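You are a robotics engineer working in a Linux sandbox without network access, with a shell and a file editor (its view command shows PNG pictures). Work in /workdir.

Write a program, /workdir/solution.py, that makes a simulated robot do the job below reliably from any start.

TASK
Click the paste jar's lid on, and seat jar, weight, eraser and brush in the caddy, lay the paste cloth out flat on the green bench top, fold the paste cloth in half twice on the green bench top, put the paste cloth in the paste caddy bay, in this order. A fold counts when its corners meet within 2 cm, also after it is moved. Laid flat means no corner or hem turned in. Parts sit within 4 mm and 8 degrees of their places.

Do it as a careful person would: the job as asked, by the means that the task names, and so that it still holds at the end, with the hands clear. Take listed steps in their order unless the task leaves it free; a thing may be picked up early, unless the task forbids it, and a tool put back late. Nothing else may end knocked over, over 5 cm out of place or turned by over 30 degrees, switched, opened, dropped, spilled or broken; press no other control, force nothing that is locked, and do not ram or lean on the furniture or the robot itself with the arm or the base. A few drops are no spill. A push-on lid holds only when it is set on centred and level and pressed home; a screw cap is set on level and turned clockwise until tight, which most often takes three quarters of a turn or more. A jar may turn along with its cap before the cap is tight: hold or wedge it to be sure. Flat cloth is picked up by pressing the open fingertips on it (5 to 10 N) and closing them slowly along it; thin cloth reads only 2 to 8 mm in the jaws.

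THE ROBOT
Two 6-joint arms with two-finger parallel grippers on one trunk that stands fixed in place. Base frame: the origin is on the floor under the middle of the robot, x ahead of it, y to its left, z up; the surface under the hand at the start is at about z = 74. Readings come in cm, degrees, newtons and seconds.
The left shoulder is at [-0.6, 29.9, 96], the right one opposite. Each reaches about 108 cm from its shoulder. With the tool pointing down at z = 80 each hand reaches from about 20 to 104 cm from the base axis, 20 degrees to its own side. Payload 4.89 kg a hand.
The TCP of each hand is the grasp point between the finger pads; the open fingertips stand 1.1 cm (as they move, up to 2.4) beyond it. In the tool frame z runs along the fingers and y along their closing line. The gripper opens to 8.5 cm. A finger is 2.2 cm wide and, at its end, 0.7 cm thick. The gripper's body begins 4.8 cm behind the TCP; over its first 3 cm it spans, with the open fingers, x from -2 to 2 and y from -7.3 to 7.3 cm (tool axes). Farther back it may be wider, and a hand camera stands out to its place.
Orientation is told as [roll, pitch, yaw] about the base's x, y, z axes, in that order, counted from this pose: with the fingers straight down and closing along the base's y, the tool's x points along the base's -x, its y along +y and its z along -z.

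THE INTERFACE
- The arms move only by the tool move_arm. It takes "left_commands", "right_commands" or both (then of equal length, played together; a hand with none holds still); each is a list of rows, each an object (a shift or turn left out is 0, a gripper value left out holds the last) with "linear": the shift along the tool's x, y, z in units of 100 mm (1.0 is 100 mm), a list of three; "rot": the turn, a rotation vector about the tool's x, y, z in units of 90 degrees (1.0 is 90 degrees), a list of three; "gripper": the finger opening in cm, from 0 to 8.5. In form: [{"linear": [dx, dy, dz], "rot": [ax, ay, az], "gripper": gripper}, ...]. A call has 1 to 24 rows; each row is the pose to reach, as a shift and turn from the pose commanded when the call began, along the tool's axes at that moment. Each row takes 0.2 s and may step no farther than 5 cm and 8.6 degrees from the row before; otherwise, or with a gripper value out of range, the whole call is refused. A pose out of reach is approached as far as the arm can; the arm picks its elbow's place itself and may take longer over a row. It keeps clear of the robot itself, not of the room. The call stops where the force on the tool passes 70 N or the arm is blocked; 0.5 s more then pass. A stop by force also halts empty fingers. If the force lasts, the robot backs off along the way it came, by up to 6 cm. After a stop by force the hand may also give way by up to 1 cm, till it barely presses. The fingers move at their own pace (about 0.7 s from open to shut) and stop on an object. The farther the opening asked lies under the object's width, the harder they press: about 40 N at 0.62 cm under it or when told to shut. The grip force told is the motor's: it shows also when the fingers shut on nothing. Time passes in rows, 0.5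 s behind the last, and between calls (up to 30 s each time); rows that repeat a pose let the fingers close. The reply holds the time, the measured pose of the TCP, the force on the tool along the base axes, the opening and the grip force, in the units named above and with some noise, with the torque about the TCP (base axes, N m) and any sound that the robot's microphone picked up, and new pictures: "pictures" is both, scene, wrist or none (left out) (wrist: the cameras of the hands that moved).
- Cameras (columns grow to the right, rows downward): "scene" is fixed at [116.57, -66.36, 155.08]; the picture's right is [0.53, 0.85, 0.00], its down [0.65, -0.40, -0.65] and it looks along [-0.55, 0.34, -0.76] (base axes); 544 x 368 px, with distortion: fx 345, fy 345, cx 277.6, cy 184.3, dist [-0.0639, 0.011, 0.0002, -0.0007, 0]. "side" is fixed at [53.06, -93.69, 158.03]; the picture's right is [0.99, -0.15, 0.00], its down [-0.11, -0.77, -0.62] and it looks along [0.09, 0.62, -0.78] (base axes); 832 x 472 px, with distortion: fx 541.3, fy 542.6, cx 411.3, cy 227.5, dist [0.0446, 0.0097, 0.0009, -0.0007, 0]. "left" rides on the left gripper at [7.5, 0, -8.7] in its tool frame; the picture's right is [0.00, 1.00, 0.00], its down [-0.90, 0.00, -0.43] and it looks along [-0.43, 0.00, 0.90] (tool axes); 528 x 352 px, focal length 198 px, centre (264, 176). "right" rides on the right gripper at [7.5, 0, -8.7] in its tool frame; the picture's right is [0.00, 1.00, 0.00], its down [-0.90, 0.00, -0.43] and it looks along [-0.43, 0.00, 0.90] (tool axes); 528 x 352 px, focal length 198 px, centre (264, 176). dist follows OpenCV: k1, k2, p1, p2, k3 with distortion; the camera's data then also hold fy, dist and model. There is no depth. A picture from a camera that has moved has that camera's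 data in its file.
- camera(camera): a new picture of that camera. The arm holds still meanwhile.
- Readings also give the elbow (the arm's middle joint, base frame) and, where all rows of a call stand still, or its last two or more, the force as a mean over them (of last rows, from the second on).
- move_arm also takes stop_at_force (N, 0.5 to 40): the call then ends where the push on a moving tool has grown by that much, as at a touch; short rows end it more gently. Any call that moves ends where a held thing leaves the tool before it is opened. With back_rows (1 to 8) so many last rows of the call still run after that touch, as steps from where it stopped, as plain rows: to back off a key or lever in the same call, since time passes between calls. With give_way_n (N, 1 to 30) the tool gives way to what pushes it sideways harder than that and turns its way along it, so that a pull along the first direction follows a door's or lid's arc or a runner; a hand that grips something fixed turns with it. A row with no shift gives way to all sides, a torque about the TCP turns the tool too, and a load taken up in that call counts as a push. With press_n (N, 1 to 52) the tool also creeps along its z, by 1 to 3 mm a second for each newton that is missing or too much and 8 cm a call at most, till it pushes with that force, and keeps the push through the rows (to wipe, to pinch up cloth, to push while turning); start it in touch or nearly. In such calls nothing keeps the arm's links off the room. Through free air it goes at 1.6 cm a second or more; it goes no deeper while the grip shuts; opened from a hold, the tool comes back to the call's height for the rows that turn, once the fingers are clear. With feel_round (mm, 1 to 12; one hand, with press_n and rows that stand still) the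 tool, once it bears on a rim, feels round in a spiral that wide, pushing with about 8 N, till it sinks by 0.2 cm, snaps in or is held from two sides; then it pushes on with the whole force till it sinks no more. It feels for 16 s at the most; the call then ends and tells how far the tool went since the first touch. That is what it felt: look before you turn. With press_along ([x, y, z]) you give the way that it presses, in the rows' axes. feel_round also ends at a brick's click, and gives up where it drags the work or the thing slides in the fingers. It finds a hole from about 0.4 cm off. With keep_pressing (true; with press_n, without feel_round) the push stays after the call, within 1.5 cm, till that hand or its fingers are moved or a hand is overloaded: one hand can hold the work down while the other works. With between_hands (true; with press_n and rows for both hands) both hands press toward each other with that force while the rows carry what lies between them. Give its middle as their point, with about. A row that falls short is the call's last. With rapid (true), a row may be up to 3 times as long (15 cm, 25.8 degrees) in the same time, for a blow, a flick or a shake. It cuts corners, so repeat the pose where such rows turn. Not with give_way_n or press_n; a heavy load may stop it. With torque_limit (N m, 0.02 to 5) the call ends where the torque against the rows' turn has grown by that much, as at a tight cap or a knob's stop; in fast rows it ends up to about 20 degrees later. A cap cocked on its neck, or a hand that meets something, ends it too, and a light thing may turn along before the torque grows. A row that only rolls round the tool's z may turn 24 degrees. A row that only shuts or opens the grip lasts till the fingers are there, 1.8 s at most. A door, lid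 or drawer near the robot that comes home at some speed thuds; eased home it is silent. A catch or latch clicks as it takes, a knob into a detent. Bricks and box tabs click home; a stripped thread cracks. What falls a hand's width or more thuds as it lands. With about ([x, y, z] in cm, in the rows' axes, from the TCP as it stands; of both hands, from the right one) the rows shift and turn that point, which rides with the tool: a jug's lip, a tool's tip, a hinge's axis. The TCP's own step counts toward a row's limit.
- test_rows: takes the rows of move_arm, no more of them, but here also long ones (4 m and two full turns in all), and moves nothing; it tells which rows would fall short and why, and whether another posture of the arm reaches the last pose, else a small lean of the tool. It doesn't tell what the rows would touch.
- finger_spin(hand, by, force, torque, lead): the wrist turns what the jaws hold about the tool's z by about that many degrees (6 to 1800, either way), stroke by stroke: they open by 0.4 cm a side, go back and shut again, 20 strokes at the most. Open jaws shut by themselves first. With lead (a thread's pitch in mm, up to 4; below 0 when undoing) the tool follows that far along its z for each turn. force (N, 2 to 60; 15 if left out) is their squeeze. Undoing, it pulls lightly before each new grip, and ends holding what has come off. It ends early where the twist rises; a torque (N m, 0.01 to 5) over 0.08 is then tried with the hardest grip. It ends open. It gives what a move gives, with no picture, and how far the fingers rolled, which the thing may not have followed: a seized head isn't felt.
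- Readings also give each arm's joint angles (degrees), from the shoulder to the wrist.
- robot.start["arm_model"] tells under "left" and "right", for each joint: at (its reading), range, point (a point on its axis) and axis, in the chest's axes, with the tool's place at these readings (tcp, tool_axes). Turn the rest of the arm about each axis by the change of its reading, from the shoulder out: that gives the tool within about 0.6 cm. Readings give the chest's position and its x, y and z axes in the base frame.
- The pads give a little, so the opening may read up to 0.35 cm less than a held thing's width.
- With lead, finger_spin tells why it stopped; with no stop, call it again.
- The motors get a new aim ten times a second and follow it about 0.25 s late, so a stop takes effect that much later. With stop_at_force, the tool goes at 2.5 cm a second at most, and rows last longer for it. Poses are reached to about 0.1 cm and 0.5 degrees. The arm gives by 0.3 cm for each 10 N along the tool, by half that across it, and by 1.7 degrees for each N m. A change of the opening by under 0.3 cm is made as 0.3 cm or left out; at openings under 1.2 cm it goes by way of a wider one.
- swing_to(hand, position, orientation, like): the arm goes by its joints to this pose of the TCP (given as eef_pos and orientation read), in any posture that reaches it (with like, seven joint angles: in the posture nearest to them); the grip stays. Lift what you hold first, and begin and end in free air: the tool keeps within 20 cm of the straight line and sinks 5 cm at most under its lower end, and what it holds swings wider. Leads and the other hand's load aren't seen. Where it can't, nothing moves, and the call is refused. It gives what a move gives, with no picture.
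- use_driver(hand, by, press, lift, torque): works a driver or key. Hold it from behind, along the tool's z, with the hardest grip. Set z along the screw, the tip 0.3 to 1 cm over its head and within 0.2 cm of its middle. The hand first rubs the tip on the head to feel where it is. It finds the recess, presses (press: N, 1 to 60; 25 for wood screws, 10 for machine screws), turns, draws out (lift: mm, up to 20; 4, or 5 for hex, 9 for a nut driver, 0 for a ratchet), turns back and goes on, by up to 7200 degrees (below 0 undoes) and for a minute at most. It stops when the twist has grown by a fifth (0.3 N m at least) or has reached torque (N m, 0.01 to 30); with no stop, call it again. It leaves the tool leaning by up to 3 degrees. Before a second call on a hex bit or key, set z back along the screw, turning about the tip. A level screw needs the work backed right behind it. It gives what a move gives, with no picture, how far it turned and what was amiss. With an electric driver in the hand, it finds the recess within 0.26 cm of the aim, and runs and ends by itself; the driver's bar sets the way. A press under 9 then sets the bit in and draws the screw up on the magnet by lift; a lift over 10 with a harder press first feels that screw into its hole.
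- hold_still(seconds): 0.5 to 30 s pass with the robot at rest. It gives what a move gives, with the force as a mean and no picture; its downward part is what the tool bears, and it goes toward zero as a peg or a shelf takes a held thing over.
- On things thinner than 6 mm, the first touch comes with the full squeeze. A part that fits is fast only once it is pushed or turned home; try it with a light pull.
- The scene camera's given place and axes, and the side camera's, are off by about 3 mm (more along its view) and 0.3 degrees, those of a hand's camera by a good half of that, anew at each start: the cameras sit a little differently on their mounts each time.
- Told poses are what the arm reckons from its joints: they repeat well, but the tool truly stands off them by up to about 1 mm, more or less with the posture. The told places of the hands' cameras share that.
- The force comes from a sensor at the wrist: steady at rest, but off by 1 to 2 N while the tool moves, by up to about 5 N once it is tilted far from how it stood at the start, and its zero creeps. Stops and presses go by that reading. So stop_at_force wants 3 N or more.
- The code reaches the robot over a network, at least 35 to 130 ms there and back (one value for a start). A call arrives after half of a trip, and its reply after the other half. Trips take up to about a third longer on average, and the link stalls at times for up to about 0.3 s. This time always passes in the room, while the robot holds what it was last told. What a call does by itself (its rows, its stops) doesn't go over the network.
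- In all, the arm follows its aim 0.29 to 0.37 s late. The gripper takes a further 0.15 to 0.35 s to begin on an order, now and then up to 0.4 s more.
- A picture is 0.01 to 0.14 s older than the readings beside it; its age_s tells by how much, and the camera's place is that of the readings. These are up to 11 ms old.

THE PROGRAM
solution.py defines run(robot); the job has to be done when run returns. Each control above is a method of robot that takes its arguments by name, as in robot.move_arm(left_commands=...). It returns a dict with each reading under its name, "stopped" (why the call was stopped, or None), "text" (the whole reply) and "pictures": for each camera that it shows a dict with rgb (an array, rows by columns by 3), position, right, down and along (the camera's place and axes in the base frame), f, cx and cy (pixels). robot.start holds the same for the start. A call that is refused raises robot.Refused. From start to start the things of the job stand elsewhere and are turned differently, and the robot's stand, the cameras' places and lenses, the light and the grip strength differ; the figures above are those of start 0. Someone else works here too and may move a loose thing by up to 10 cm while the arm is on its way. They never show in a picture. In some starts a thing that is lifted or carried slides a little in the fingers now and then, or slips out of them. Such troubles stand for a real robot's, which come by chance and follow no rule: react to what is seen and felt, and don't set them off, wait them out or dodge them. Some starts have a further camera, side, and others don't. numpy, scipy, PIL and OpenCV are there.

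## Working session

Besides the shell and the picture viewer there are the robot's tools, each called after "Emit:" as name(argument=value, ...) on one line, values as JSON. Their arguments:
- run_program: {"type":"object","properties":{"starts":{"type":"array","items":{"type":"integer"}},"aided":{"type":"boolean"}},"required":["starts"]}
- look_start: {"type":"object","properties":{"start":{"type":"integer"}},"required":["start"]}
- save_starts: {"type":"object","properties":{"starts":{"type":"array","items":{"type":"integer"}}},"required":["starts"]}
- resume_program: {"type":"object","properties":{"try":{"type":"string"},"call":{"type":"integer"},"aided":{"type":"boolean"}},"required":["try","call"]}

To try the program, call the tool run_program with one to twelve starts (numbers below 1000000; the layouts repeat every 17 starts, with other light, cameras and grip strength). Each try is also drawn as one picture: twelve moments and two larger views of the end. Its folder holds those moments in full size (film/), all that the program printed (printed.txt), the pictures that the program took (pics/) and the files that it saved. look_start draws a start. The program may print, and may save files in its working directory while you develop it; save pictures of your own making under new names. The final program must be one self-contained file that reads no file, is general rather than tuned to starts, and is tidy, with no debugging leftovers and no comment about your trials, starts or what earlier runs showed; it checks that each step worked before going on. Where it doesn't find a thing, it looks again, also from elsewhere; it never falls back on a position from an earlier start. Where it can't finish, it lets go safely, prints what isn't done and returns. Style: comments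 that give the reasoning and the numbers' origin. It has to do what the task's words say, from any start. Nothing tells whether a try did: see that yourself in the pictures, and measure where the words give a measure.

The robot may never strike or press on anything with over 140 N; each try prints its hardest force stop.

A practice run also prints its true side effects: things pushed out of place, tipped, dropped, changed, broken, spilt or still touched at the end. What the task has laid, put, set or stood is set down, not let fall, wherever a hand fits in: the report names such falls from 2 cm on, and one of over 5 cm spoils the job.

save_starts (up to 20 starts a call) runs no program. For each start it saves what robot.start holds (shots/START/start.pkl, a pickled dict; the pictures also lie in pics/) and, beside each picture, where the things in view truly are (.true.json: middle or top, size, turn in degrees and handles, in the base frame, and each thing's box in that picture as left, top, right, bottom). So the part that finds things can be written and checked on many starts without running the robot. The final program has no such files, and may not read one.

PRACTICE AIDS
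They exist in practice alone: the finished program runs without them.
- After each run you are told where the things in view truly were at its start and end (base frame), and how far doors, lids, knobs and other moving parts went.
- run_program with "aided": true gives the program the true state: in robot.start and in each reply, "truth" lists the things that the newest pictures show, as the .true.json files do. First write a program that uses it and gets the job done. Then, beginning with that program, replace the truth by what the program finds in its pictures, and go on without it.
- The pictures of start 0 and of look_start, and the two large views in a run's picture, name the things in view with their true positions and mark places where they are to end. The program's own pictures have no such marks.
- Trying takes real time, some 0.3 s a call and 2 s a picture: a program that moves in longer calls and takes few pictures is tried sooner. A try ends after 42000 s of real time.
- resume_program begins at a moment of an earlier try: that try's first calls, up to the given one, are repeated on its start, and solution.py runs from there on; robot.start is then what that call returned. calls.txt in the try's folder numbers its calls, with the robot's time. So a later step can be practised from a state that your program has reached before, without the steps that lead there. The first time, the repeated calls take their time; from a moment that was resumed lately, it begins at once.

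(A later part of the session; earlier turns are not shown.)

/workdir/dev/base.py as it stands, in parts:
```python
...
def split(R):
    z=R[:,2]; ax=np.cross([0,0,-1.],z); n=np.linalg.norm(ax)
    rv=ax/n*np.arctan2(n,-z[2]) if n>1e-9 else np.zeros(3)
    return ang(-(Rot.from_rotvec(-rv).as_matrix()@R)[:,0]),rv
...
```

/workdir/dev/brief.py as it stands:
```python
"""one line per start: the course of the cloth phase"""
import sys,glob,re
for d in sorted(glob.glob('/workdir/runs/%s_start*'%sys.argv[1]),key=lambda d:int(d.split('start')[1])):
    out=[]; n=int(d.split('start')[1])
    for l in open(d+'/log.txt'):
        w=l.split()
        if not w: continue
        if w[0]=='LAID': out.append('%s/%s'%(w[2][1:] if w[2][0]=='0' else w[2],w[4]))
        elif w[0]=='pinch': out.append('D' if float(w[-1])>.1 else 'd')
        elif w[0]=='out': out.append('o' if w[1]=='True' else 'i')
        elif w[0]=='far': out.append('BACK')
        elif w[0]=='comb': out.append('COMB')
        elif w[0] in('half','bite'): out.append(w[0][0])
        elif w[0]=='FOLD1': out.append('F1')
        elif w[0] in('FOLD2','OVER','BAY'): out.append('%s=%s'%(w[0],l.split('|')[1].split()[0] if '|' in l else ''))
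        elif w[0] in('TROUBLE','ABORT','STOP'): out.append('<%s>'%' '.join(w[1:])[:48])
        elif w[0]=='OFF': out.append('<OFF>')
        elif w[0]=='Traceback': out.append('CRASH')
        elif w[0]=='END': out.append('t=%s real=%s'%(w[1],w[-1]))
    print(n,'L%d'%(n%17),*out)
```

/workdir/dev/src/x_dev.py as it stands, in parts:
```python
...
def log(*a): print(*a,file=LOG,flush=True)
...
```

Emit:
run_program(starts=[400,401,402,403,404,405,406,407,408,409,410,411], aided=true)

```text
start 400: the program ran to its end; ended at 701 s after 394 calls; force stops 0; side effects: none; picture: runs/028_start400/film.png
truly, at the start (base frame, cm): paste jar middle [76.3, -28.4, 76.4], turned -100.0 degrees; brass weight middle [72.1, -13.9, 76.1], turned -80.0 degrees; eraser middle [61.6, -41.5, 75.4], turned -149.0 degrees; paste brush middle [68.0, -26.6, 74.6], turned -38.0 degrees; jar lid middle [50.8, -42.9, 74.6], turned -5.0 degrees; paste cloth middle [69.2, -62.0, 76.1], its own corners [[69.8, -54.3, 74.5], [58.3, -63.8, 74.5], [63.3, -65.2, 78.3], [76.5, -64.0, 74.1]], 35% lying open; green bench top top [62.9, -75.7, 74.0], turned -135.0 degrees; paste caddy bay top [92.0, -35.3, 74.8], turned -135.0 degrees; letter k block middle [54.8, -72.1, 76.0], turned -135.0 degrees; letter m block middle [51.4, -75.4, 76.0], turned -135.0 degrees; type spacer middle [48.0, -78.8, 75.8], turned -135.0 degrees; letter o block middle [58.2, -75.4, 76.0], turned -135.0 degrees; letter r block middle [54.8, -78.8, 76.0], turned -135.0 degrees; letter e block middle [51.4, -82.2, 76.0], turned -135.0 degrees; type board middle [54.8, -78.8, 74.6], turned -135.0 degrees; drip tray middle [66.2, -58.6, 74.9], turned -139.0 degrees
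truly, at the end (base frame, cm): paste jar middle [87.0, -50.0, 77.2], turned -90.0 degrees; brass weight middle [77.1, -40.1, 76.9], turned -94.0 degrees; eraser middle [81.9, -45.0, 76.2], turned -135.0 degrees; paste brush middle [78.4, -48.7, 76.8], turned -135.0 degrees; jar lid middle [87.0, -50.0, 79.5], turned 30.0 degrees; paste cloth middle [93.9, -35.7, 76.0], its own corners [[96.4, -28.6, 74.9], [97.2, -29.5, 75.1], [92.8, -27.6, 75.0], [92.4, -27.9, 74.9]], 22% lying open; green bench top top [62.9, -75.7, 74.0], turned -135.0 degrees; paste caddy bay top [92.0, -35.3, 74.8], turned -135.0 degrees; type spacer middle [48.0, -78.8, 75.8], turned -135.0 degrees; letter m block middle [51.4, -75.4, 76.0], turned -135.0 degrees; letter e block middle [51.4, -82.2, 76.0], turned -135.0 degrees; letter k block middle [54.8, -72.1, 76.0], turned -135.0 degrees; type chase middle [38.3, -91.1, 75.5], turned -135.0 degrees; letter r block middle [54.8, -78.8, 76.0], turned -135.0 degrees; type board middle [54.8, -78.8, 74.6], turned -135.0 degrees; letter o block middle [58.2, -75.4, 76.0], turned -135.0 degrees
truly, parts that move: second right window handle turns from 0 (shut) to 90 (open) degrees: 0 at the start, 0 to 0 on the way, 0 at the end; second right window sash turns from 0 (shut) to 80 (open) degrees: 0 at the start, 0 to 0 on the way, 0 at the end

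start 401: the program ran to its end; ended at 548 s after 323 calls; force stops 0; side effects: none; picture: runs/028_start401/film.png
truly, at the start (base frame, cm): paste jar middle [66.9, 55.5, 76.4], turned 16.0 degrees; brass weight middle [72.8, 30.0, 76.1], turned -96.0 degrees; eraser middle [63.0, 14.8, 75.4], turned -52.0 degrees; paste brush middle [62.8, 39.8, 74.6], turned -15.0 degrees; jar lid middle [70.3, 42.2, 74.6], turned -100.0 degrees; paste cloth middle [92.5, 15.0, 76.0], its own corners [[86.8, 21.4, 74.5], [85.4, 6.1, 74.5], [92.4, 7.1, 76.4], [100.4, 20.2, 74.1]], 37% lying open; green bench top top [98.0, 1.0, 74.0], turned -90.0 degrees; paste caddy bay top [90.0, 50.1, 74.8], turned -90.0 degrees; second right window handle middle [63.6, 77.8, 117.7], turned to 0.0 degrees (shut 0.0, open 90.0)
truly, at the end (base frame, cm): paste jar middle [96.8, 36.1, 77.2], turned -18.0 degrees; brass weight middle [82.9, 36.2, 76.9], turned -100.0 degrees; eraser middle [89.7, 36.1, 76.2], turned -90.0 degrees; paste brush middle [90.3, 31.0, 76.8], turned -90.0 degrees; jar lid middle [96.8, 36.1, 79.5], turned -136.0 degrees; paste cloth middle [90.9, 51.7, 76.0], its own corners [[85.5, 55.3, 75.2], [84.1, 54.6, 75.0], [84.6, 54.7, 75.3], [85.2, 54.3, 75.8]], 23% lying open; green bench top top [98.0, 1.0, 74.0], turned -90.0 degrees; paste caddy bay top [90.0, 50.1, 74.8], turned -90.0 degrees
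truly, parts that move: second right window handle turns from 0 (shut) to 90 (open) degrees: 0 at the start, 0 to 0 on the way, 0 at the end

start 402: the program ran to its end; ended at 770 s after 539 calls; force stops 0; side effects: none; picture: runs/028_start402/film.png
truly, at the start (base frame, cm): paste jar middle [78.1, 46.5, 76.4], turned 8.0 degrees; brass weight middle [77.4, 13.6, 76.1], turned -84.0 degrees; eraser middle [78.0, 54.3, 75.4], turned 62.0 degrees; paste brush middle [72.6, 29.0, 74.6], turned 178.0 degrees; jar lid middle [79.2, 28.6, 74.6], turned -168.0 degrees; paste cloth middle [97.9, 9.7, 75.9], its own corners [[92.8, 16.7, 74.5], [91.2, 1.0, 74.5], [97.6, 1.7, 77.3], [104.6, 14.0, 74.1]], 37% lying open; green bench top top [103.0, -4.0, 74.0], turned -90.0 degrees; paste caddy bay top [95.0, 45.1, 74.8], turned -90.0 degrees; second right window handle middle [68.6, 72.8, 117.7], turned to 0.0 degrees (shut 0.0, open 90.0)
truly, at the end (base frame, cm): paste jar middle [101.7, 31.2, 77.2], turned -43.0 degrees; brass weight middle [87.5, 31.1, 77.4], turned -51.0 degrees; eraser middle [94.8, 31.3, 76.2], turned 90.0 degrees; paste brush middle [95.2, 26.1, 76.8], turned -90.0 degrees; jar lid middle [101.7, 31.2, 79.5], turned 144.0 degrees; paste cloth middle [67.0, 9.9, 74.4], its own corners [[79.7, 11.3, 74.1], [61.8, 21.4, 69.2], [76.1, 5.5, 74.1], [65.5, 13.4, 74.6]], 43% lying open; green bench top top [103.0, -4.0, 74.0], turned -90.0 degrees; paste caddy bay top [95.0, 45.1, 74.8], turned -90.0 degrees
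truly, parts that move: second right window handle turns from 0 (shut) to 90 (open) degrees: 0 at the start, 0 to 0 on the way, 0 at the end
Stopped, as the cloth was not found. Not done: lay the cloth out, fold it twice and put it in the bay.

start 403: the program ran to its end; ended at 1002 s after 590 calls; force stops 0; side effects: rinse tray was pushed out of place; paste cloth is still touched; picture: runs/028_start403/film.png
truly, at the start (base frame, cm): paste jar middle [51.1, -40.9, 76.4], turned -26.0 degrees; brass weight middle [60.2, -32.2, 76.1], turned 35.0 degrees; eraser middle [62.9, -41.2, 75.4], turned 179.0 degrees; paste brush middle [78.3, -19.6, 74.6], turned -8.0 degrees; jar lid middle [72.9, -31.5, 74.6], turned 154.0 degrees; paste cloth middle [65.8, -65.5, 75.9], its own corners [[66.1, -57.5, 74.5], [54.5, -67.2, 74.5], [59.7, -70.9, 76.0], [72.8, -68.0, 75.5]], 38% lying open; green bench top top [59.4, -79.2, 74.0], turned -135.0 degrees; paste caddy bay top [88.5, -38.8, 74.8], turned -135.0 degrees; drip tray middle [62.6, -63.9, 74.9], turned -133.0 degrees; letter k block middle [51.3, -75.6, 76.0], turned -135.0 degrees; letter m block middle [47.9, -79.0, 76.0], turned -135.0 degrees; letter o block middle [54.7, -79.0, 76.0], turned -135.0 degrees; letter r block middle [51.3, -82.4, 76.0], turned -135.0 degrees; type spacer middle [44.5, -82.4, 75.8], turned -135.0 degrees; type board middle [51.3, -82.4, 74.6], turned -135.0 degrees; letter e block middle [47.9, -85.8, 76.0], turned -135.0 degrees
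truly, at the end (base frame, cm): paste jar middle [83.8, -53.8, 77.2], turned -18.0 degrees; brass weight middle [73.9, -44.0, 76.9], turned 34.0 degrees; eraser middle [78.7, -48.9, 76.2], turned -134.0 degrees; paste brush middle [75.3, -52.6, 76.8], turned -134.0 degrees; jar lid middle [83.8, -53.8, 79.5], turned 162.0 degrees; paste cloth middle [50.6, -52.6, 74.1], its own corners [[38.3, -46.7, 74.6], [56.0, -64.2, 76.0], [68.0, -53.3, 74.1], [49.6, -35.5, 74.3]], 79% lying open; green bench top top [59.4, -79.2, 74.0], turned -135.0 degrees; paste caddy bay top [88.7, -39.1, 74.8], turned -134.0 degrees; drip tray middle [68.3, -69.7, 74.9], turned -133.0 degrees; letter k block middle [51.3, -75.6, 76.0], turned -135.0 degrees; letter o block middle [54.7, -79.0, 76.0], turned -135.0 degrees; letter m block middle [47.9, -79.0, 76.0], turned -135.0 degrees; letter r block middle [51.3, -82.4, 76.0], turned -135.0 degrees; type board middle [51.3, -82.4, 74.6], turned -135.0 degrees; paste caddy middle [85.2, -42.8, 75.7], turned -134.0 degrees; type spacer middle [44.5, -82.4, 75.8], turned -135.0 degrees
truly, parts that move: second right window handle turns from 0 (shut) to 90 (open) degrees: 0 at the start, 0 to 0 on the way, 0 at the end

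start 404: the program ran to its end; ended at 821 s after 499 calls; force stops 0; side effects: none; picture: runs/028_start404/film.png
truly, at the start (base frame, cm): paste jar middle [80.0, -23.2, 76.4], turned 95.0 degrees; brass weight middle [85.5, -15.2, 76.1], turned 151.0 degrees; eraser middle [62.9, -43.8, 75.4], turned 127.0 degrees; paste brush middle [63.9, -27.1, 74.6], turned -82.0 degrees; jar lid middle [53.7, -48.5, 74.6], turned 41.0 degrees; paste cloth middle [73.3, -58.7, 75.9], its own corners [[73.5, -51.1, 74.5], [61.7, -60.0, 74.5], [67.6, -64.3, 76.8], [81.4, -61.6, 74.5]], 39% lying open; green bench top top [66.5, -72.1, 74.0], turned -135.0 degrees; paste caddy bay top [95.5, -31.7, 74.8], turned -135.0 degrees; letter k block middle [58.3, -68.5, 76.0], turned -135.0 degrees; letter m block middle [54.9, -71.9, 76.0], turned -135.0 degrees; type spacer middle [51.5, -75.3, 75.8], turned -135.0 degrees; letter o block middle [61.7, -71.9, 76.0], turned -135.0 degrees; letter r block middle [58.3, -75.3, 76.0], turned -135.0 degrees; letter e block middle [54.9, -78.7, 76.0], turned -135.0 degrees; type board middle [58.3, -75.3, 74.6], turned -135.0 degrees; drip tray middle [71.3, -55.8, 74.9], turned -131.0 degrees
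truly, at the end (base frame, cm): paste jar middle [90.5, -46.4, 77.2], turned 92.0 degrees; brass weight middle [80.7, -36.5, 76.9], turned 137.0 degrees; eraser middle [85.6, -41.4, 76.2], turned -135.0 degrees; paste brush middle [82.1, -45.2, 76.8], turned -135.0 degrees; jar lid middle [90.5, -46.4, 79.5], turned 82.0 degrees; paste cloth middle [96.8, -31.0, 76.3], its own corners [[93.9, -23.9, 75.8], [95.4, -24.8, 76.4], [95.4, -24.7, 76.0], [94.4, -24.3, 76.1]], 22% lying open; green bench top top [66.5, -72.1, 74.0], turned -135.0 degrees; paste caddy bay top [95.5, -31.8, 74.8], turned -135.0 degrees; type spacer middle [51.5, -75.3, 75.8], turned -135.0 degrees; letter m block middle [54.9, -71.9, 76.0], turned -135.0 degrees; letter e block middle [54.9, -78.7, 76.0], turned -135.0 degrees; letter k block middle [58.3, -68.5, 76.0], turned -135.0 degrees; type chase middle [41.8, -87.6, 75.5], turned -135.0 degrees; letter r block middle [58.3, -75.3, 76.0], turned -135.0 degrees; type board middle [58.3, -75.3, 74.6], turned -135.0 degrees; letter o block middle [61.7, -71.9, 76.0], turned -135.0 degrees
truly, parts that move: second right window handle turns from 0 (shut) to 90 (open) degrees: 0 at the start, 0 to 0 on the way, 0 at the end

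start 405: the program ran to its end; ended at 523 s after 337 calls; force stops 0; side effects: none; picture: runs/028_start405/film.png
truly, at the start (base frame, cm): paste jar middle [58.2, -46.9, 76.4], turned -7.0 degrees; brass weight middle [62.4, -30.0, 76.1], turned 18.0 degrees; eraser middle [66.0, -37.4, 75.4], turned -73.0 degrees; paste brush middle [81.1, -20.5, 74.6], turned 120.0 degrees; jar lid middle [71.3, -19.4, 74.6], turned 39.0 degrees; paste cloth middle [64.8, -65.1, 76.0], its own corners [[61.7, -59.6, 74.5], [53.5, -66.4, 74.5], [59.9, -73.1, 74.5], [73.9, -66.6, 74.5]], 39% lying open; green bench top top [59.4, -79.2, 74.0], turned -135.0 degrees; paste caddy bay top [88.5, -38.8, 74.8], turned -135.0 degrees; letter k block middle [51.3, -75.6, 76.0], turned -135.0 degrees; drip tray middle [64.0, -65.6, 74.9], turned -134.0 degrees; letter m block middle [47.9, -79.0, 76.0], turned -135.0 degrees; second right window handle middle [89.4, -0.5, 117.7], turned to 0.0 degrees (shut 0.0, open 90.0); letter o block middle [54.7, -79.0, 76.0], turned -135.0 degrees; letter r block middle [51.3, -82.4, 76.0], turned -135.0 degrees; type spacer middle [44.5, -82.4, 75.8], turned -135.0 degrees; type board middle [51.3, -82.4, 74.6], turned -135.0 degrees
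truly, at the end (base frame, cm): paste jar middle [83.6, -53.4, 77.2], turned -1.0 degrees; brass weight middle [73.5, -43.4, 76.9], turned 31.0 degrees; eraser middle [78.4, -48.4, 76.2], turned -135.0 degrees; paste brush middle [75.0, -52.1, 76.8], turned -135.0 degrees; jar lid middle [83.6, -53.4, 79.5], turned 56.0 degrees; paste cloth middle [90.6, -38.2, 76.5], its own corners [[89.0, -31.9, 77.1], [88.8, -31.6, 76.9], [88.6, -31.8, 77.7], [88.7, -31.8, 77.2]], 14% lying open; green bench top top [59.4, -79.2, 74.0], turned -135.0 degrees; paste caddy bay top [88.5, -38.8, 74.8], turned -135.0 degrees; type spacer middle [44.5, -82.4, 75.8], turned -135.0 degrees; letter m block middle [47.9, -79.0, 76.0], turned -135.0 degrees; letter k block middle [51.3, -75.6, 76.0], turned -135.0 degrees; letter e block middle [47.9, -85.8, 76.0], turned -135.0 degrees; letter r block middle [51.3, -82.4, 76.0], turned -135.0 degrees; type chase middle [34.7, -94.7, 75.5], turned -135.0 degrees; type board middle [51.3, -82.4, 74.6], turned -135.0 degrees; letter o block middle [54.7, -79.0, 76.0], turned -135.0 degrees
truly, parts that move: second right window handle turns from 0 (shut) to 90 (open) degrees: 0 at the start, 0 to 0 on the way, 0 at the end

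start 406: the program ran to its end; ended at 635 s after 374 calls; force stops 0; side effects: none; picture: runs/028_start406/film.png
truly, at the start (base frame, cm): paste jar middle [66.3, 44.8, 76.4], turned -174.0 degrees; brass weight middle [78.0, 15.2, 76.1], turned -62.0 degrees; eraser middle [71.7, -2.8, 75.4], turned 136.0 degrees; paste brush middle [61.9, 27.6, 74.6], turned -2.0 degrees; jar lid middle [69.9, 22.4, 74.6], turned 123.0 degrees; paste cloth middle [91.8, 5.2, 75.8], its own corners [[84.5, 9.8, 74.8], [80.9, -1.9, 74.1], [96.3, -4.4, 75.3], [100.3, 7.9, 74.5]], 46% lying open; green bench top top [98.0, -9.0, 74.0], turned -90.0 degrees; paste caddy bay top [90.0, 40.1, 74.8], turned -90.0 degrees; second right window handle middle [63.6, 67.8, 117.7], turned to 0.0 degrees (shut 0.0, open 90.0); letter k block middle [89.7, -12.2, 76.0], turned -90.0 degrees
truly, at the end (base frame, cm): paste jar middle [96.9, 26.2, 77.2], turned 161.0 degrees; brass weight middle [82.8, 26.2, 76.9], turned -88.0 degrees; eraser middle [89.7, 26.1, 76.2], turned 90.0 degrees; paste brush middle [89.9, 21.1, 76.8], turned -90.0 degrees; jar lid middle [96.9, 26.2, 79.5], turned 101.0 degrees; paste cloth middle [90.9, 41.0, 76.3], its own corners [[84.0, 44.4, 75.0], [85.1, 44.9, 75.5], [84.5, 44.9, 75.3], [84.8, 44.7, 75.2]], 20% lying open; green bench top top [98.0, -9.0, 74.0], turned -90.0 degrees; paste caddy bay top [90.0, 40.1, 74.8], turned -90.0 degrees; second right window handle middle [63.6, 67.8, 117.7], turned to 0.0 degrees (shut 0.0, open 90.0)
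truly, parts that move: second right window handle turns from 0 (shut) to 90 (open) degrees: 0 at the start, 0 to 0 on the way, 0 at the end

start 407: the program ran to its end; ended at 945 s after 600 calls; force stops 0; side effects: none; picture: runs/028_start407/film.png
truly, at the start (base frame, cm): paste jar middle [90.1, -8.5, 76.4], turned -155.0 degrees; brass weight middle [58.4, -33.6, 76.1], turned -109.0 degrees; eraser middle [82.1, -23.3, 75.4], turned -100.0 degrees; paste brush middle [52.9, -46.3, 74.6], turned -68.0 degrees; jar lid middle [66.1, -27.9, 74.6], turned -102.0 degrees; paste cloth middle [73.7, -58.9, 75.8], its own corners [[73.4, -51.1, 74.5], [61.7, -60.1, 74.5], [75.1, -71.2, 77.0], [81.1, -61.4, 74.1]], 44% lying open; green bench top top [66.5, -72.1, 74.0], turned -135.0 degrees; paste caddy bay top [95.5, -31.7, 74.8], turned -135.0 degrees; letter k block middle [58.3, -68.5, 76.0], turned -135.0 degrees; drip tray middle [68.9, -55.4, 74.9], turned -133.0 degrees; letter m block middle [54.9, -71.9, 76.0], turned -135.0 degrees; type spacer middle [51.5, -75.3, 75.8], turned -135.0 degrees; letter o block middle [61.7, -71.9, 76.0], turned -135.0 degrees; letter r block middle [58.3, -75.3, 76.0], turned -135.0 degrees; type board middle [58.3, -75.3, 74.6], turned -135.0 degrees; letter e block middle [54.9, -78.7, 76.0], turned -135.0 degrees
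truly, at the end (base frame, cm): paste jar middle [90.5, -46.5, 77.2], turned -173.0 degrees; brass weight middle [80.6, -36.6, 76.9], turned -105.0 degrees; eraser middle [85.4, -41.4, 76.2], turned -135.0 degrees; paste brush middle [82.0, -45.3, 76.8], turned -136.0 degrees; jar lid middle [90.5, -46.5, 79.5], turned -98.0 degrees; paste cloth middle [97.2, -31.2, 76.2], its own corners [[95.6, -24.6, 76.3], [95.6, -25.0, 76.6], [95.1, -24.8, 76.9], [95.0, -24.5, 75.7]], 16% lying open; green bench top top [66.5, -72.1, 74.0], turned -135.0 degrees; paste caddy bay top [95.5, -31.8, 74.8], turned -135.0 degrees; type spacer middle [51.5, -75.3, 75.8], turned -135.0 degrees; letter m block middle [54.9, -71.9, 76.0], turned -135.0 degrees; letter e block middle [54.9, -78.7, 76.0], turned -135.0 degrees; letter k block middle [58.3, -68.5, 76.0], turned -135.0 degrees; type chase middle [41.8, -87.6, 75.5], turned -135.0 degrees; letter r block middle [58.3, -75.3, 76.0], turned -135.0 degrees; type board middle [58.3, -75.3, 74.6], turned -135.0 degrees; letter o block middle [61.7, -71.9, 76.0], turned -135.0 degrees
truly, parts that move: second right window handle turns from 0 (shut) to 90 (open) degrees: 0 at the start, 0 to 0 on the way, 0 at the end

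start 408: the program ran to its end; ended at 593 s after 368 calls; force stops 0; side effects: none; picture: runs/028_start408/film.png
truly, at the start (base frame, cm): paste jar middle [76.4, -13.6, 76.4], turned 132.0 degrees; brass weight middle [75.6, -24.3, 76.1], turned -46.0 degrees; eraser middle [51.8, -52.8, 75.4], turned -99.0 degrees; paste brush middle [63.8, -26.1, 74.6], turned 152.0 degrees; jar lid middle [72.1, -30.5, 74.6], turned 140.0 degrees; paste cloth middle [65.7, -66.0, 75.9], its own corners [[66.5, -56.8, 74.5], [54.5, -67.3, 74.5], [59.5, -71.2, 76.0], [73.5, -69.7, 74.1]], 38% lying open; green bench top top [59.4, -79.2, 74.0], turned -135.0 degrees; paste caddy bay top [88.5, -38.8, 74.8], turned -135.0 degrees; second right window handle middle [89.4, -0.5, 117.7], turned to 0.0 degrees (shut 0.0, open 90.0); letter k block middle [51.3, -75.6, 76.0], turned -135.0 degrees; letter m block middle [47.9, -79.0, 76.0], turned -135.0 degrees; drip tray middle [62.7, -63.1, 74.9], turned -133.0 degrees; type spacer middle [44.5, -82.4, 75.8], turned -135.0 degrees; letter o block middle [54.7, -79.0, 76.0], turned -135.0 degrees; letter r block middle [51.3, -82.4, 76.0], turned -135.0 degrees; type board middle [51.3, -82.4, 74.6], turned -135.0 degrees
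truly, at the end (base frame, cm): paste jar middle [83.5, -53.5, 77.2], turned 109.0 degrees; brass weight middle [73.6, -43.6, 76.9], turned -36.0 degrees; eraser middle [78.4, -48.5, 76.2], turned -135.0 degrees; paste brush middle [74.9, -52.2, 76.8], turned -135.0 degrees; jar lid middle [83.5, -53.5, 79.5], turned 125.0 degrees; paste cloth middle [90.6, -38.5, 76.6], its own corners [[87.9, -32.3, 76.3], [88.7, -31.9, 75.8], [88.6, -32.2, 76.1], [88.1, -32.2, 76.1]], 14% lying open; green bench top top [59.4, -79.2, 74.0], turned -135.0 degrees; paste caddy bay top [88.5, -38.8, 74.8], turned -135.0 degrees; type spacer middle [44.5, -82.4, 75.8], turned -135.0 degrees; letter m block middle [47.9, -79.0, 76.0], turned -135.0 degrees; letter e block middle [47.9, -85.8, 76.0], turned -135.0 degrees; letter k block middle [51.3, -75.6, 76.0], turned -135.0 degrees; type chase middle [34.7, -94.7, 75.5], turned -135.0 degrees; letter r block middle [51.3, -82.4, 76.0], turned -135.0 degrees; type board middle [51.3, -82.4, 74.6], turned -135.0 degrees; letter o block middle [54.7, -79.0, 76.0], turned -135.0 degrees
truly, parts that move: second right window handle turns from 0 (shut) to 90 (open) degrees: 0 at the start, 0 to 0 on the way, 0 at the end

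start 409: the program ran to its end; ended at 1001 s after 577 calls; force stops 0; side effects: rinse tray was pushed out of place; paste cloth is still touched; picture: runs/028_start409/film.png
truly, at the start (base frame, cm): paste jar middle [73.3, 22.2, 76.4], turned -110.0 degrees; brass weight middle [73.2, 1.2, 76.1], turned 59.0 degrees; eraser middle [66.6, 31.8, 75.4], turned 1.0 degrees; paste brush middle [72.5, 45.3, 74.6], turned 152.0 degrees; jar lid middle [69.0, 12.6, 74.6], turned -31.0 degrees; paste cloth middle [92.9, 4.8, 76.0], its own corners [[87.1, 11.6, 74.5], [86.0, -3.9, 74.5], [94.3, -4.8, 76.6], [101.4, 8.6, 74.1]], 38% lying open; green bench top top [98.0, -9.0, 74.0], turned -90.0 degrees; paste caddy bay top [90.0, 40.1, 74.8], turned -90.0 degrees; second right window handle middle [63.6, 67.8, 117.7], turned to 0.0 degrees (shut 0.0, open 90.0); paste caddy middle [90.0, 35.0, 75.7], turned -90.0 degrees; letter k block middle [89.7, -12.2, 76.0], turned -90.0 degrees; letter m block middle [89.7, -17.0, 76.0], turned -90.0 degrees; type spacer middle [89.7, -21.8, 75.8], turned -90.0 degrees; letter o block middle [94.5, -12.2, 76.0], turned -90.0 degrees; letter r block middle [94.5, -17.0, 76.0], turned -90.0 degrees; drip tray middle [88.3, 5.6, 74.9], turned -92.0 degrees
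truly, at the end (base frame, cm): paste jar middle [96.6, 26.0, 77.2], turned -120.0 degrees; brass weight middle [82.7, 26.1, 76.9], turned 63.0 degrees; eraser middle [89.5, 26.0, 76.2], turned -91.0 degrees; paste brush middle [89.6, 20.8, 76.8], turned -90.0 degrees; jar lid middle [96.6, 26.0, 79.5], turned -39.0 degrees; paste cloth middle [63.8, 14.1, 74.7], its own corners [[57.3, 19.2, 74.5], [56.9, 19.0, 75.0], [56.7, 17.7, 75.2], [57.6, 18.9, 74.5]], 26% lying open; green bench top top [98.0, -9.0, 74.0], turned -90.0 degrees; paste caddy bay top [89.9, 39.9, 74.8], turned -90.0 degrees; paste caddy middle [89.9, 34.8, 75.7], turned -90.0 degrees; drip tray middle [97.6, 5.6, 74.9], turned -92.0 degrees; letter k block middle [89.7, -12.2, 76.0], turned -90.0 degrees
truly, parts that move: second right window handle turns from 0 (shut) to 90 (open) degrees: 0 at the start, 0 to 0 on the way, 0 at the end

start 410: the program ran to its end; ended at 979 s after 608 calls; force stops 0; side effects: none; picture: runs/028_start410/film.png
truly, at the start (base frame, cm): paste jar middle [70.4, 33.2, 76.4], turned 74.0 degrees; brass weight middle [73.6, 20.4, 76.1], turned -116.0 degrees; eraser middle [73.8, 8.6, 75.4], turned -140.0 degrees; paste brush middle [61.3, 33.9, 74.6], turned 166.0 degrees; jar lid middle [64.5, 14.3, 74.6], turned -54.0 degrees; paste cloth middle [93.3, 5.0, 76.0], its own corners [[87.9, 10.7, 74.5], [85.6, -3.8, 74.5], [96.3, -4.8, 76.4], [101.0, 9.2, 75.8]], 42% lying open; green bench top top [98.0, -9.0, 74.0], turned -90.0 degrees; paste caddy bay top [90.0, 40.1, 74.8], turned -90.0 degrees; second right window handle middle [63.6, 67.8, 117.7], turned to 0.0 degrees (shut 0.0, open 90.0); letter m block middle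 [89.7, -17.0, 76.0], turned -90.0 degrees; letter k block middle [89.7, -12.2, 76.0], turned -90.0 degrees; type spacer middle [89.7, -21.8, 75.8], turned -90.0 degrees; second right window sash middle [87.8, 75.3, 131.5], turned to 0.0 degrees (shut 0.0, open 80.0); letter r block middle [94.5, -17.0, 76.0], turned -90.0 degrees; letter o block middle [94.5, -12.2, 76.0], turned -90.0 degrees; letter e block middle [94.5, -21.8, 76.0], turned -90.0 degrees
truly, at the end (base frame, cm): paste jar middle [96.8, 26.2, 77.2], turned 62.0 degrees; brass weight middle [82.9, 26.2, 76.9], turned -128.0 degrees; eraser middle [89.7, 26.2, 76.2], turned -90.0 degrees; paste brush middle [89.9, 21.1, 76.8], turned -90.0 degrees; jar lid middle [96.8, 26.2, 79.5], turned -60.0 degrees; paste cloth middle [90.6, 40.9, 76.0], its own corners [[85.4, 45.7, 75.6], [84.1, 45.4, 75.3], [83.9, 45.1, 75.3], [85.7, 45.7, 75.8]], 25% lying open; green bench top top [98.0, -9.0, 74.0], turned -90.0 degrees; paste caddy bay top [90.0, 40.1, 74.8], turned -90.0 degrees; second right window handle middle [63.6, 67.8, 117.7], turned to 0.0 degrees (shut 0.0, open 90.0)
truly, parts that move: second right window handle turns from 0 (shut) to 90 (open) degrees: 0 at the start, 0 to 0 on the way, 0 at the end; second right window sash turns from 0 (shut) to 80 (open) degrees: 0 at the start, 0 to 0 on the way, 0 at the end

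start 411: the program ran to its end; ended at 160 s after 126 calls; force stops 0; side effects: none; picture: runs/028_start411/film.png
truly, at the start (base frame, cm): paste jar middle [69.4, 43.6, 76.4], turned 100.0 degrees; brass weight middle [69.9, -3.1, 76.1], turned 171.0 degrees; eraser middle [72.0, 3.1, 75.4], turned 69.0 degrees; paste brush middle [65.0, 25.6, 74.6], turned 170.0 degrees; jar lid middle [71.8, 15.3, 74.6], turned 179.0 degrees; paste cloth middle [93.0, 5.3, 76.0], its own corners [[87.6, 11.1, 74.5], [85.9, -3.8, 74.5], [92.6, -2.6, 76.9], [100.4, 8.8, 74.4]], 38% lying open; green bench top top [98.0, -9.0, 74.0], turned -90.0 degrees; paste caddy bay top [90.0, 40.1, 74.8], turned -90.0 degrees; second right window handle middle [63.6, 67.8, 117.7], turned to 0.0 degrees (shut 0.0, open 90.0)
truly, at the end (base frame, cm): paste jar middle [84.3, 36.8, 77.2], turned 78.0 degrees; brass weight middle [69.9, -3.1, 76.1], turned 171.0 degrees; eraser middle [72.0, 3.1, 75.4], turned 69.0 degrees; paste brush middle [65.0, 25.6, 74.6], turned 170.0 degrees; jar lid middle [84.3, 36.8, 79.5], turned 173.0 degrees; paste cloth middle [93.0, 5.3, 76.0], its own corners [[87.6, 11.1, 74.5], [85.9, -3.8, 74.5], [92.6, -2.6, 76.9], [100.4, 8.8, 74.4]], 38% lying open; green bench top top [98.0, -9.0, 74.0], turned -90.0 degrees; paste caddy bay top [90.0, 40.1, 74.8], turned -90.0 degrees; second right window handle middle [63.6, 67.8, 117.7], turned to 0.0 degrees (shut 0.0, open 90.0)
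truly, parts that move: second right window handle turns from 0 (shut) to 90 (open) degrees: 0 at the start, 0 to 0 on the way, 0 at the end
Stopped, as the jar was not found. Not done: seat the jar; seat the weight; seat the eraser; seat the brush; lay the cloth out, fold it twice and put it in the bay.
```

```bash
cd /workdir; python3 dev/brief.py 028; cat runs/028_start411/log.txt | cut -c1-170; grep -n "weight\|FINAL" -A1 runs/028_start402/log.txt | cut -c1-220
```

```text
400 L9 <the caddy was not found again> .30/8.8 D .87/4.9 i i o i i i o b BACK .86/2.4 1.04/3.7 i o b BACK .87/2.3 1.08/0.1 o b h F1 o b FOLD2=1.6 i o OVER=1.8 b BAY=5.1 t=700.5 real=3164
401 L10 .39/8.0 D .47/14.8 i i o b COMB .98/2.3 o b BACK .86/2.6 1.08/0.2 o b h F1 o b FOLD2=1.4 i o OVER=1.3 b BAY=1.6 t=547.3 real=2543
402 L11 <the weight was missed> <the eraser did not go into its place> .42/7.7 D .27/13.0 D .42/14.5 i i o i i o b COMB .41/15.3 i i <the cloth does not slide as it should> .13/15.0 D .41/12.6 i o <the cloth does not slide as it should> <the cloth was not found> .09/12.6 <632.4 stopped in row 1 (left hand): the held thi> <stopped in row 1 (left hand): the held thing lef> <the cloth was not found> <the cloth was not found> <the cloth was not found> <the cloth was not found> <the cloth was not found> <the cloth was not found> <the cloth was not found> t=770.1 real=3457
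403 L12 <the lid was missed> <the eraser did not go into its place> <240.3 stopped in row 1 (right hand): the held th> <stopped in row 1 (right hand): the held thing le> .39/8.6 D .76/5.6 i i o i i i o b BACK .77/2.6 .94/1.4 o b BACK .76/2.6 .95/1.4 o b BACK .75/2.8 .94/1.3 o b BACK .77/2.6 .95/1.3 o b BACK .76/2.8 .94/1.4 D .67/4.8 i o b BACK .62/5.5 .79/3.8 o b BACK .72/3.1 .88/2.0 CRASH CRASH CRASH t=1001.5 real=4457
404 L13 <the weight was missed> .42/8.0 D .89/2.5 i o b BACK .86/2.3 1.07/0.1 o b h F1 o b FOLD2=13.7 <the second fold is out of true> .29/9.1 D .29/10.6 D .54/10.5 i o b COMB 1.07/0.1 o b BACK .88/2.1 1.08/-0.2 o b h F1 o b FOLD2=0.6 i o OVER=0.7 b BAY=1.8 t=821.0 real=3965
405 L14 <107.5 stopped in row 2 (right hand): the held th> <stopped in row 2 (right hand): the held thing le> .40/10.6 D .97/4.3 i o b BACK .86/2.3 1.07/-0.0 o b h F1 o b FOLD2=0.8 i o OVER=1.2 b BAY=0.8 t=523.3 real=2242
406 L15 .49/8.7 D .46/10.1 D .52/15.6 i o b COMB .95/2.7 i i o i o b BACK .87/2.2 1.07/-0.2 o b h F1 o b FOLD2=0.8 i o OVER=1.0 b BAY=1.3 t=634.6 real=3023
407 L16 .47/8.0 D .85/5.1 i i o b COMB .93/1.4 o b BACK .76/2.6 .95/1.4 o b BACK .77/2.5 .95/1.2 o b BACK .77/2.5 .94/1.3 o b BACK .77/2.6 .95/1.3 D .77/3.9 i i o b COMB .81/3.1 o b BACK .88/2.2 1.08/0.0 o b h F1 o b FOLD2=0.9 i o OVER=1.1 b BAY=1.2 t=945.1 real=4501
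408 L0 <the weight was missed> .40/8.7 D .87/5.1 i i o b COMB .81/3.2 o b BACK .88/2.1 1.09/0.1 o b h h h F1 o b FOLD2=1.1 i o OVER=1.3 b BAY=1.0 t=593.2 real=2692
409 L1 <106.6 stopped in row 4 (left hand): the held thi> <stopped in row 4 (left hand): the held thing lef> <the eraser did not go into its place> .41/7.7 D .78/3.0 i o b BACK .73/3.2 .94/1.5 o b BACK .76/2.8 .94/1.4 o b BACK .76/2.7 .94/1.4 o b BACK .76/2.8 .94/1.3 o b BACK .76/3.0 .94/1.4 D .60/11.0 i i o b COMB .74/4.5 o b BACK .83/2.8 1.07/0.1 o b h F1 o b FOLD2=2.0 i o OVER=1.8 b CRASH CRASH CRASH t=1000.8 real=4691
410 L2 .47/8.2 D .45/15.3 i i o b COMB .46/11.2 i o b COMB .93/5.1 o i o b BACK .87/2.2 1.08/-0.2 o b h F1 <the first fold is out of true> .55/6.8 o b COMB .56/6.1 o b COMB .53/6.7 D .32/12.4 i i o b COMB .80/3.6 o b BACK .87/2.3 1.08/-0.0 o b h F1 o b FOLD2=1.4 i o OVER=0.8 b BAY=2.0 t=978.8 real=4830
411 L3 <81.6 stopped in row 8 (left hand): the held thin> <stopped in row 8 (left hand): the held thing lef> <the jar was not found> <the jar was not found> <the jar was not found> <the jar was not found> t=159.6 real=476
saw caddy q0.94 [-0.02  0.02] -0.2
cam left [-0.   -0.02 -0.05 -0.08  0.08  0.06]
frame [-0.01  0.75] -0.07 [-52.   3.] [-52. -81.]
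saw lid q0.94 [-0.04 -0.04] 
took lid 5.17 hold 345 0 -344
saw jar q0.90 [-0.17 -0.06] 
  touch 0.18 [-0.1  0.4  6.5] [-0.7 -1.1] [-0.  -0.1  2.4]
  NOTE 58.2 heard: snap
  pressed -0.43 True
saw jar q0.92 [ 0.03 -0.06] 
took jar 5.17 hold 15 6 -25
  STOP 81.6 stopped in row 8 (left hand): the held thing left the tool; the commanded pose is now the measured o
TROUBLE stopped in row 8 (left hand): the held thing left the tool
seek again jar 0
seek again jar 0
seek again jar 0.06
TROUBLE the jar was not found
seek again jar 0
seek again jar 0
seek again jar 0.05
TROUBLE the jar was not found
seek again jar 0.11
seek again jar 0
seek again jar 0.06
TROUBLE the jar was not found
ABORT the jar was not found
END 159.6 calls 126 real 476
15:saw weight q0.90 [0.07 0.17] 
16:took weight 0.0 hold 345 0 -352
17:TROUBLE the weight was missed
18:saw weight q0.91 [-0.01  0.2 ] 
19:took weight 3.95 hold 315 0 -322
20-saw caddy q0.91 [0.   0.17] 0.0
--
25:SET weight [-0.34 -0.03] z74.5 tilt19
26-saw eraser q0.62 [-0.09  0.23] -0.7
```

```bash
cd /workdir; sed -n 15,40p runs/028_start402/log.txt | cut -c1-150; echo ---403; sed -n 4,60p runs/028_start403/log.txt | cut -c1-150 | grep -n "" | sed -n 18,50p; echo ---409; sed -n 14,42p runs/028_start409/log.txt | cut -c1-150; echo ---405;  sed -n 14,26p runs/028_start405/log.txt | cut -c1-150; grep -h FINAL runs/028*/log.txt | sed 's/np.float64//g' | cut -c1-260
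```

```text
saw weight q0.90 [0.07 0.17] 
took weight 0.0 hold 345 0 -352
TROUBLE the weight was missed
saw weight q0.91 [-0.01  0.2 ] 
took weight 3.95 hold 315 0 -322
saw caddy q0.91 [0.   0.17] 0.0
  touch 0.92 [-7.   0.4  6.5] [5.2 1.3] [-0.04  0.07] z75.5 tilt5
  touch 0.71 [-4.8  0.4  6.8] [2.9 1. ] [-0.04  0.07] z74.9 tilt15
  touch 0.54 [-3.8  0.7  5.2] [ 1.7 -0.5] [-0.24  0.07] z74.5 tilt19
  touch 0.48 [-2.6  0.6  8.8] [-0.1 -0.4] [-0.34  0.07] z74.5 tilt20
SET weight [-0.34 -0.03] z74.5 tilt19
saw eraser q0.62 [-0.09  0.23] -0.7
took eraser 3.88 hold 331 0 180
saw caddy q0.75 [0.03 0.1 ] 0.2
  touch 1.16 [-2.2  1.   6.9] [ 2.8 -3. ] [0.37 0.17] z76.0 tilt1
  touch 1.19 [-2.8  0.9  6. ] [ 1.4 -1.9] [0.17 0.07] z76.0 tilt1
  touch 1.17 [-2.3  1.5  6.2] [ 3. -3.] [0.17 0.27] z76.0 tilt1
  touch 1.13 [-0.8 -0.2  7.4] [-0.3  1.9] [0.07 0.17] z75.9 tilt1
  touch 1.17 [-0.1 -0.2  5.7] [-2.4  0.8] [0.07 0.17] z76.0 tilt1
  touch 1.18 [-2.4  0.3  7.9] [ 2.4 -2.2] [0.17 0.07] z76.0 tilt1
  touch 1.19 [-0.1  0.5  6.4] [ 2.4 -1.6] [0.17 0.17] z76.0 tilt1
  touch 1.13 [-0.5 -0.2  7.3] [-0.8  2. ] [-0.03  0.17] z75.9 tilt1
TROUBLE the eraser did not go into its place
saw eraser q0.61 [-0.21 -0.08] -0.1
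took eraser 3.84 hold 331 0 180
saw caddy q0.76 [0.02 0.09] 0.2
---403
18:  touch -0.05 [-1.4 -0.3  8.6] [ 0.9 -1.5] [-0.05  0.11] z74.8 tilt0
19:SET weight [-0.05  0.11] z74.8 tilt0
20:saw eraser q0.64 [-0.13 -0.08] -0.4
21:took eraser 3.8 hold 314 0 180
22:saw caddy q0.78 [-0.09 -0.07] -0.2
23:  touch 0.68 [-0.8 -2.   7.6] [-1.3 -0.3] [-0.08 -0.1 ] z74.8 tilt1
24:  touch 0.65 [-1.  -0.6  6.6] [-1.  -1.9] [-0.01 -0.03] z74.8 tilt1
25:  touch 0.66 [0.8 0.4 7.2] [-1.4  0.8] [-0.01  0.11] z74.8 tilt1
26:  touch 0.66 [-2.7 -0.3  7.7] [-0.9 -0.8] [0.06 0.04] z74.8 tilt1
27:  touch 0.66 [-0.1  0.9  6.3] [-1.  -2.9] [0.13 0.11] z74.8 tilt1
28:  touch 0.66 [-1.   0.4  7.3] [-0.8 -0.3] [0.06 0.18] z74.8 tilt1
29:  touch 0.66 [-1.9 -1.2  9.5] [-0.5  0.4] [0.13 0.25] z74.8 tilt1
30:  touch 0.66 [-2.3 -1.4  7.6] [-1.1  0.7] [0.13 0.25] z74.8 tilt1
31:TROUBLE the eraser did not go into its place
32:saw eraser q0.65 [-0.12 -0.04] 0.2
33:took eraser 3.84 hold 313 0 180
34:  STOP 240.3 stopped in row 1 (right hand): the held thing left the tool; the commanded pose is now the measured 
35:TROUBLE stopped in row 1 (right hand): the held thing left the tool
36:saw eraser q0.65 [-0.3   0.11] -0.7
37:took eraser 3.8 hold 312 0 180
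38:saw caddy q0.82 [-0.03 -0.04] -0.5
39:  touch 1.23 [-1.9 -1.9  6.6] [1.9 2.2] [ 0.17 -0.03] z76.0 tilt0
40:  touch 1.23 [ 0.6 -0.   6.9] [-1.2 -1.5] [ 0.1 -0.1] z76.0 tilt0
41:  touch 1.22 [-3.1 -2.   8. ] [3.  1.6] [ 0.03 -0.03] z76.0 tilt0
42:  touch 1.23 [-2.6 -2.2  8. ] [2.1 1.9] [ 0.1 -0.1] z76.0 tilt0
43:  touch 1.21 [-2.5 -0.4  9.4] [ 1.1 -1.3] [-0.05 -0.1 ] z76.0 tilt1
44:  touch 0.03 [-0.9 -0.9  6.5] [-0.7  0.9] [-0.12 -0.03] z74.8 tilt0
45:SET eraser [-0.12 -0.03] z74.8 tilt0
46:saw brush q0.73 [-0.27  0.04] -0.3
47:took brush 1.48 hold 127 0 0
48:slip -0.4
49:saw caddy q0.68 [-0.01 -0.03] -0.6
50:  touch -0.05 [-1.9 -1.5  9.8] [-1.7 -0.3] [-0.41 -0.06] z76.0 tilt11
---409
SET jar [-0.    0.07] z74.8 tilt0
saw weight q0.91 [ 0.02 -0.05] 
took weight 4.0 hold 345 0 -357
  STOP 106.6 stopped in row 4 (left hand): the held thing left the tool; the commanded pose is now the measured o
TROUBLE stopped in row 4 (left hand): the held thing left the tool
saw weight q0.90 [ 0.08 -0.1 ] 
took weight 4.0 hold 345 0 -357
saw caddy q0.92 [0.03 0.01] -0.1
  touch -0.03 [-0.4  1.1  8.3] [-2.5 -1.4] [-0.04  0.07] z74.8 tilt0
SET weight [-0.04  0.07] z74.8 tilt0
saw eraser q0.86 [0.07 0.01] 1.0
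took eraser 3.84 hold 92 0 0
saw caddy q0.82 [ 0.06 -0.04] -0.1
  touch 0.74 [-3.1  0.3  7.3] [ 3.9 -0. ] [ 0.07 -0.03] z74.8 tilt1
  touch 0.74 [-1.  -0.8  6.9] [-0.5 -0. ] [-0.03 -0.03] z74.8 tilt1
  touch 0.73 [-2.5  0.2  8.2] [2.1 1.6] [ 0.07 -0.13] z74.8 tilt1
  touch 0.72 [-1.  -0.5  7.7] [0.6 0.8] [ 0.07 -0.13] z74.8 tilt1
  touch 0.71 [-2.  -1.5  6.1] [1.7 2.1] [-0.13 -0.13] z74.8 tilt1
  touch 0.71 [-2.8  1.2 10.8] [ 0.3 -1.5] [-0.13 -0.13] z74.8 tilt1
  touch 0.71 [-2.5 -2.   7.2] [1.3 2.2] [-0.13 -0.13] z74.8 tilt1
  touch 0.72 [-3.1  0.4 10.2] [0.3 1.7] [-0.13 -0.13] z74.8 tilt1
TROUBLE the eraser did not go into its place
saw eraser q0.88 [ 0.06 -0.01] 0.7
took eraser 3.89 hold 93 0 0
saw caddy q0.81 [0.02 0.04] -0.3
  touch 1.23 [-1.6  0.4  5.2] [2.5 0.9] [-0.03  0.07] z76.0 tilt1
  touch 0.01 [-0.5 -0.1  6.6] [-1.5  1.6] [-0.13  0.07] z74.8 tilt0
SET eraser [-0.13  0.07] z74.8 tilt0
saw brush q0.67 [-0.02 -0.19] 0.2
---405
SET jar [0.06 0.18] z74.8 tilt0
saw weight q0.92 [-0.04  0.09] 
took weight 4.0 hold 45 0 -1
  STOP 107.5 stopped in row 2 (right hand): the held thing left the tool; the commanded pose is now the measured 
TROUBLE stopped in row 2 (right hand): the held thing left the tool
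saw weight q0.89 [-0.08  0.06] 
took weight 4.0 hold 30 0 14
saw caddy q0.87 [-0.1   0.13] -0.0
  touch -0.0 [-1.8 -0.7  6.8] [ 2.3 -1. ] [-0.12  0.18] z74.8 tilt0
SET weight [-0.19  0.11] z74.8 tilt0
saw eraser q0.62 [-0.06  0.08] -0.2
took eraser 3.83 hold 62 0 0
saw caddy q0.80 [-0.08  0.11] -0.1
FINAL ('jar', 0.81, '[0.06 0.04] z74.8 tilt0') ('weight', 0.93, '[0.02 0.04] z74.8 tilt0') ('eraser', 0.98, '[-0.01 -0.03] z74.8 tilt0') ('brush', 0.67, '[-0.14  0.01] z76.2 tilt0')
FINAL ('jar', 0.78, '[-0.   -0.03] z74.8 tilt0') ('weight', 0.97, '[0.06 0.07] z74.8 tilt0') ('eraser', 0.94, '[-0.03 -0.03] z74.8 tilt0') ('brush', 0.6, '[ 0.3 -0. ] z76.2 tilt0')
FINAL ('jar', 0.82, '[-0.01  0.11] z74.8 tilt0') ('weight', 0.96, '[0.02 0.18] z74.8 tilt0') ('eraser', 0.95, '[0.06 0.18] z74.8 tilt0') ('brush', 0.68, '[-0.    0.15] z76.2 tilt0')
FINAL ('jar', 0.76, '[0.06 0.18] z74.8 tilt0') ('weight', 0.92, '[-0.19  0.11] z74.8 tilt0') ('eraser', 0.92, '[-0.08  0.04] z74.8 tilt0') ('brush', 0.7, '[-0.14  0.15] z76.2 tilt0')
FINAL ('jar', 0.76, '[0.1  0.07] z74.8 tilt0') ('weight', 0.95, '[-0.04  0.07] z74.8 tilt0') ('eraser', 0.95, '[-0.03 -0.03] z74.8 tilt0') ('brush', 0.69, '[-0.1  0.1] z76.2 tilt0')
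FINAL ('jar', 0.83, '[0.06 0.04] z74.8 tilt0') ('weight', 0.95, '[0.02 0.04] z74.8 tilt0') ('eraser', 0.99, '[-0.08  0.04] z74.8 tilt0') ('brush', 0.74, '[-0.    0.01] z76.2 tilt0')
FINAL ('jar', 0.8, '[0.06 0.04] z74.8 tilt0') ('weight', 0.92, '[0.02 0.04] z74.8 tilt0') ('eraser', 0.99, '[-0.01 -0.03] z74.8 tilt0') ('brush', 0.7, '[-0.14  0.01] z76.2 tilt0')
FINAL ('jar', 0.81, '[-0.    0.07] z74.8 tilt0') ('weight', 0.92, '[0.06 0.07] z74.8 tilt0') ('eraser', 0.9, '[-0.03  0.07] z74.8 tilt0') ('brush', 0.69, '[-0.1  0.1] z76.2 tilt0')
```

```bash
cd /workdir; grep -c "STOP.*left the tool" runs/02[1268]_start*/log.txt | grep -v ":0"; for s in 403:240.3 405:107.5 409:106.6 411:81.6 402:632.4; do n=${s%:*}; t=${s#*:}; echo == $n; grep -n -B3 " $t" runs/028_start$n/calls.txt | cut -c1-140; done; python3 - <<'E'
import glob,re,collections
D=collections.defaultdict(list)
for f in glob.glob('/workdir/runs/02[1268]_start*/log.txt'):
    part=None
    for l in open(f):
        w=l.split()
        if w and w[0]=='took': part=w[1]
        if w and w[0]=='touch': D[part].append(float(w[1]))
for k,v in D.items(): print(k,sorted(collections.Counter(round(x,1) for x in v).items()))
E
```

```text
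runs/028_start402/log.txt:1
runs/028_start403/log.txt:1
runs/028_start405/log.txt:1
runs/028_start409/log.txt:1
runs/028_start411/log.txt:1
== 403
175-175 236.4 s move_arm
176-176 238.2 s move_arm
177-177 239.4 s move_arm
178:178 240.3 s move_arm
== 405
83-83 103.0 s move_arm
84-84 105.5 s move_arm
85-85 106.7 s move_arm
86:86 107.5 s move_arm
== 409
84-84 101.7 s move_arm
85-85 104.0 s move_arm
86-86 105.1 s move_arm
87:87 106.6 s move_arm
== 411
59-59 76.0 s move_arm
60-60 78.2 s move_arm
61-61 79.3 s move_arm
62:62 81.6 s move_arm
== 402
410-410 627.8 s move_arm
411-411 629.8 s move_arm
412-412 631.5 s move_arm
413:413 632.4 s move_arm
lid [(0.1, 7), (0.2, 26), (0.3, 5), (0.4, 1), (0.5, 1)]
jar [(-0.1, 2), (0.0, 31), (0.1, 4), (0.2, 1), (0.9, 4), (1.0, 4)]
weight [(-0.1, 6), (-0.0, 26), (0.1, 4), (0.5, 3), (0.7, 1), (0.9, 1)]
eraser [(-0.0, 21), (0.1, 14), (0.3, 2), (0.5, 1), (0.7, 16), (1.1, 2), (1.2, 19), (1.3, 8)]
brush [(-0.7, 1), (-0.2, 1), (-0.1, 12), (0.0, 26), (0.1, 2)]
```

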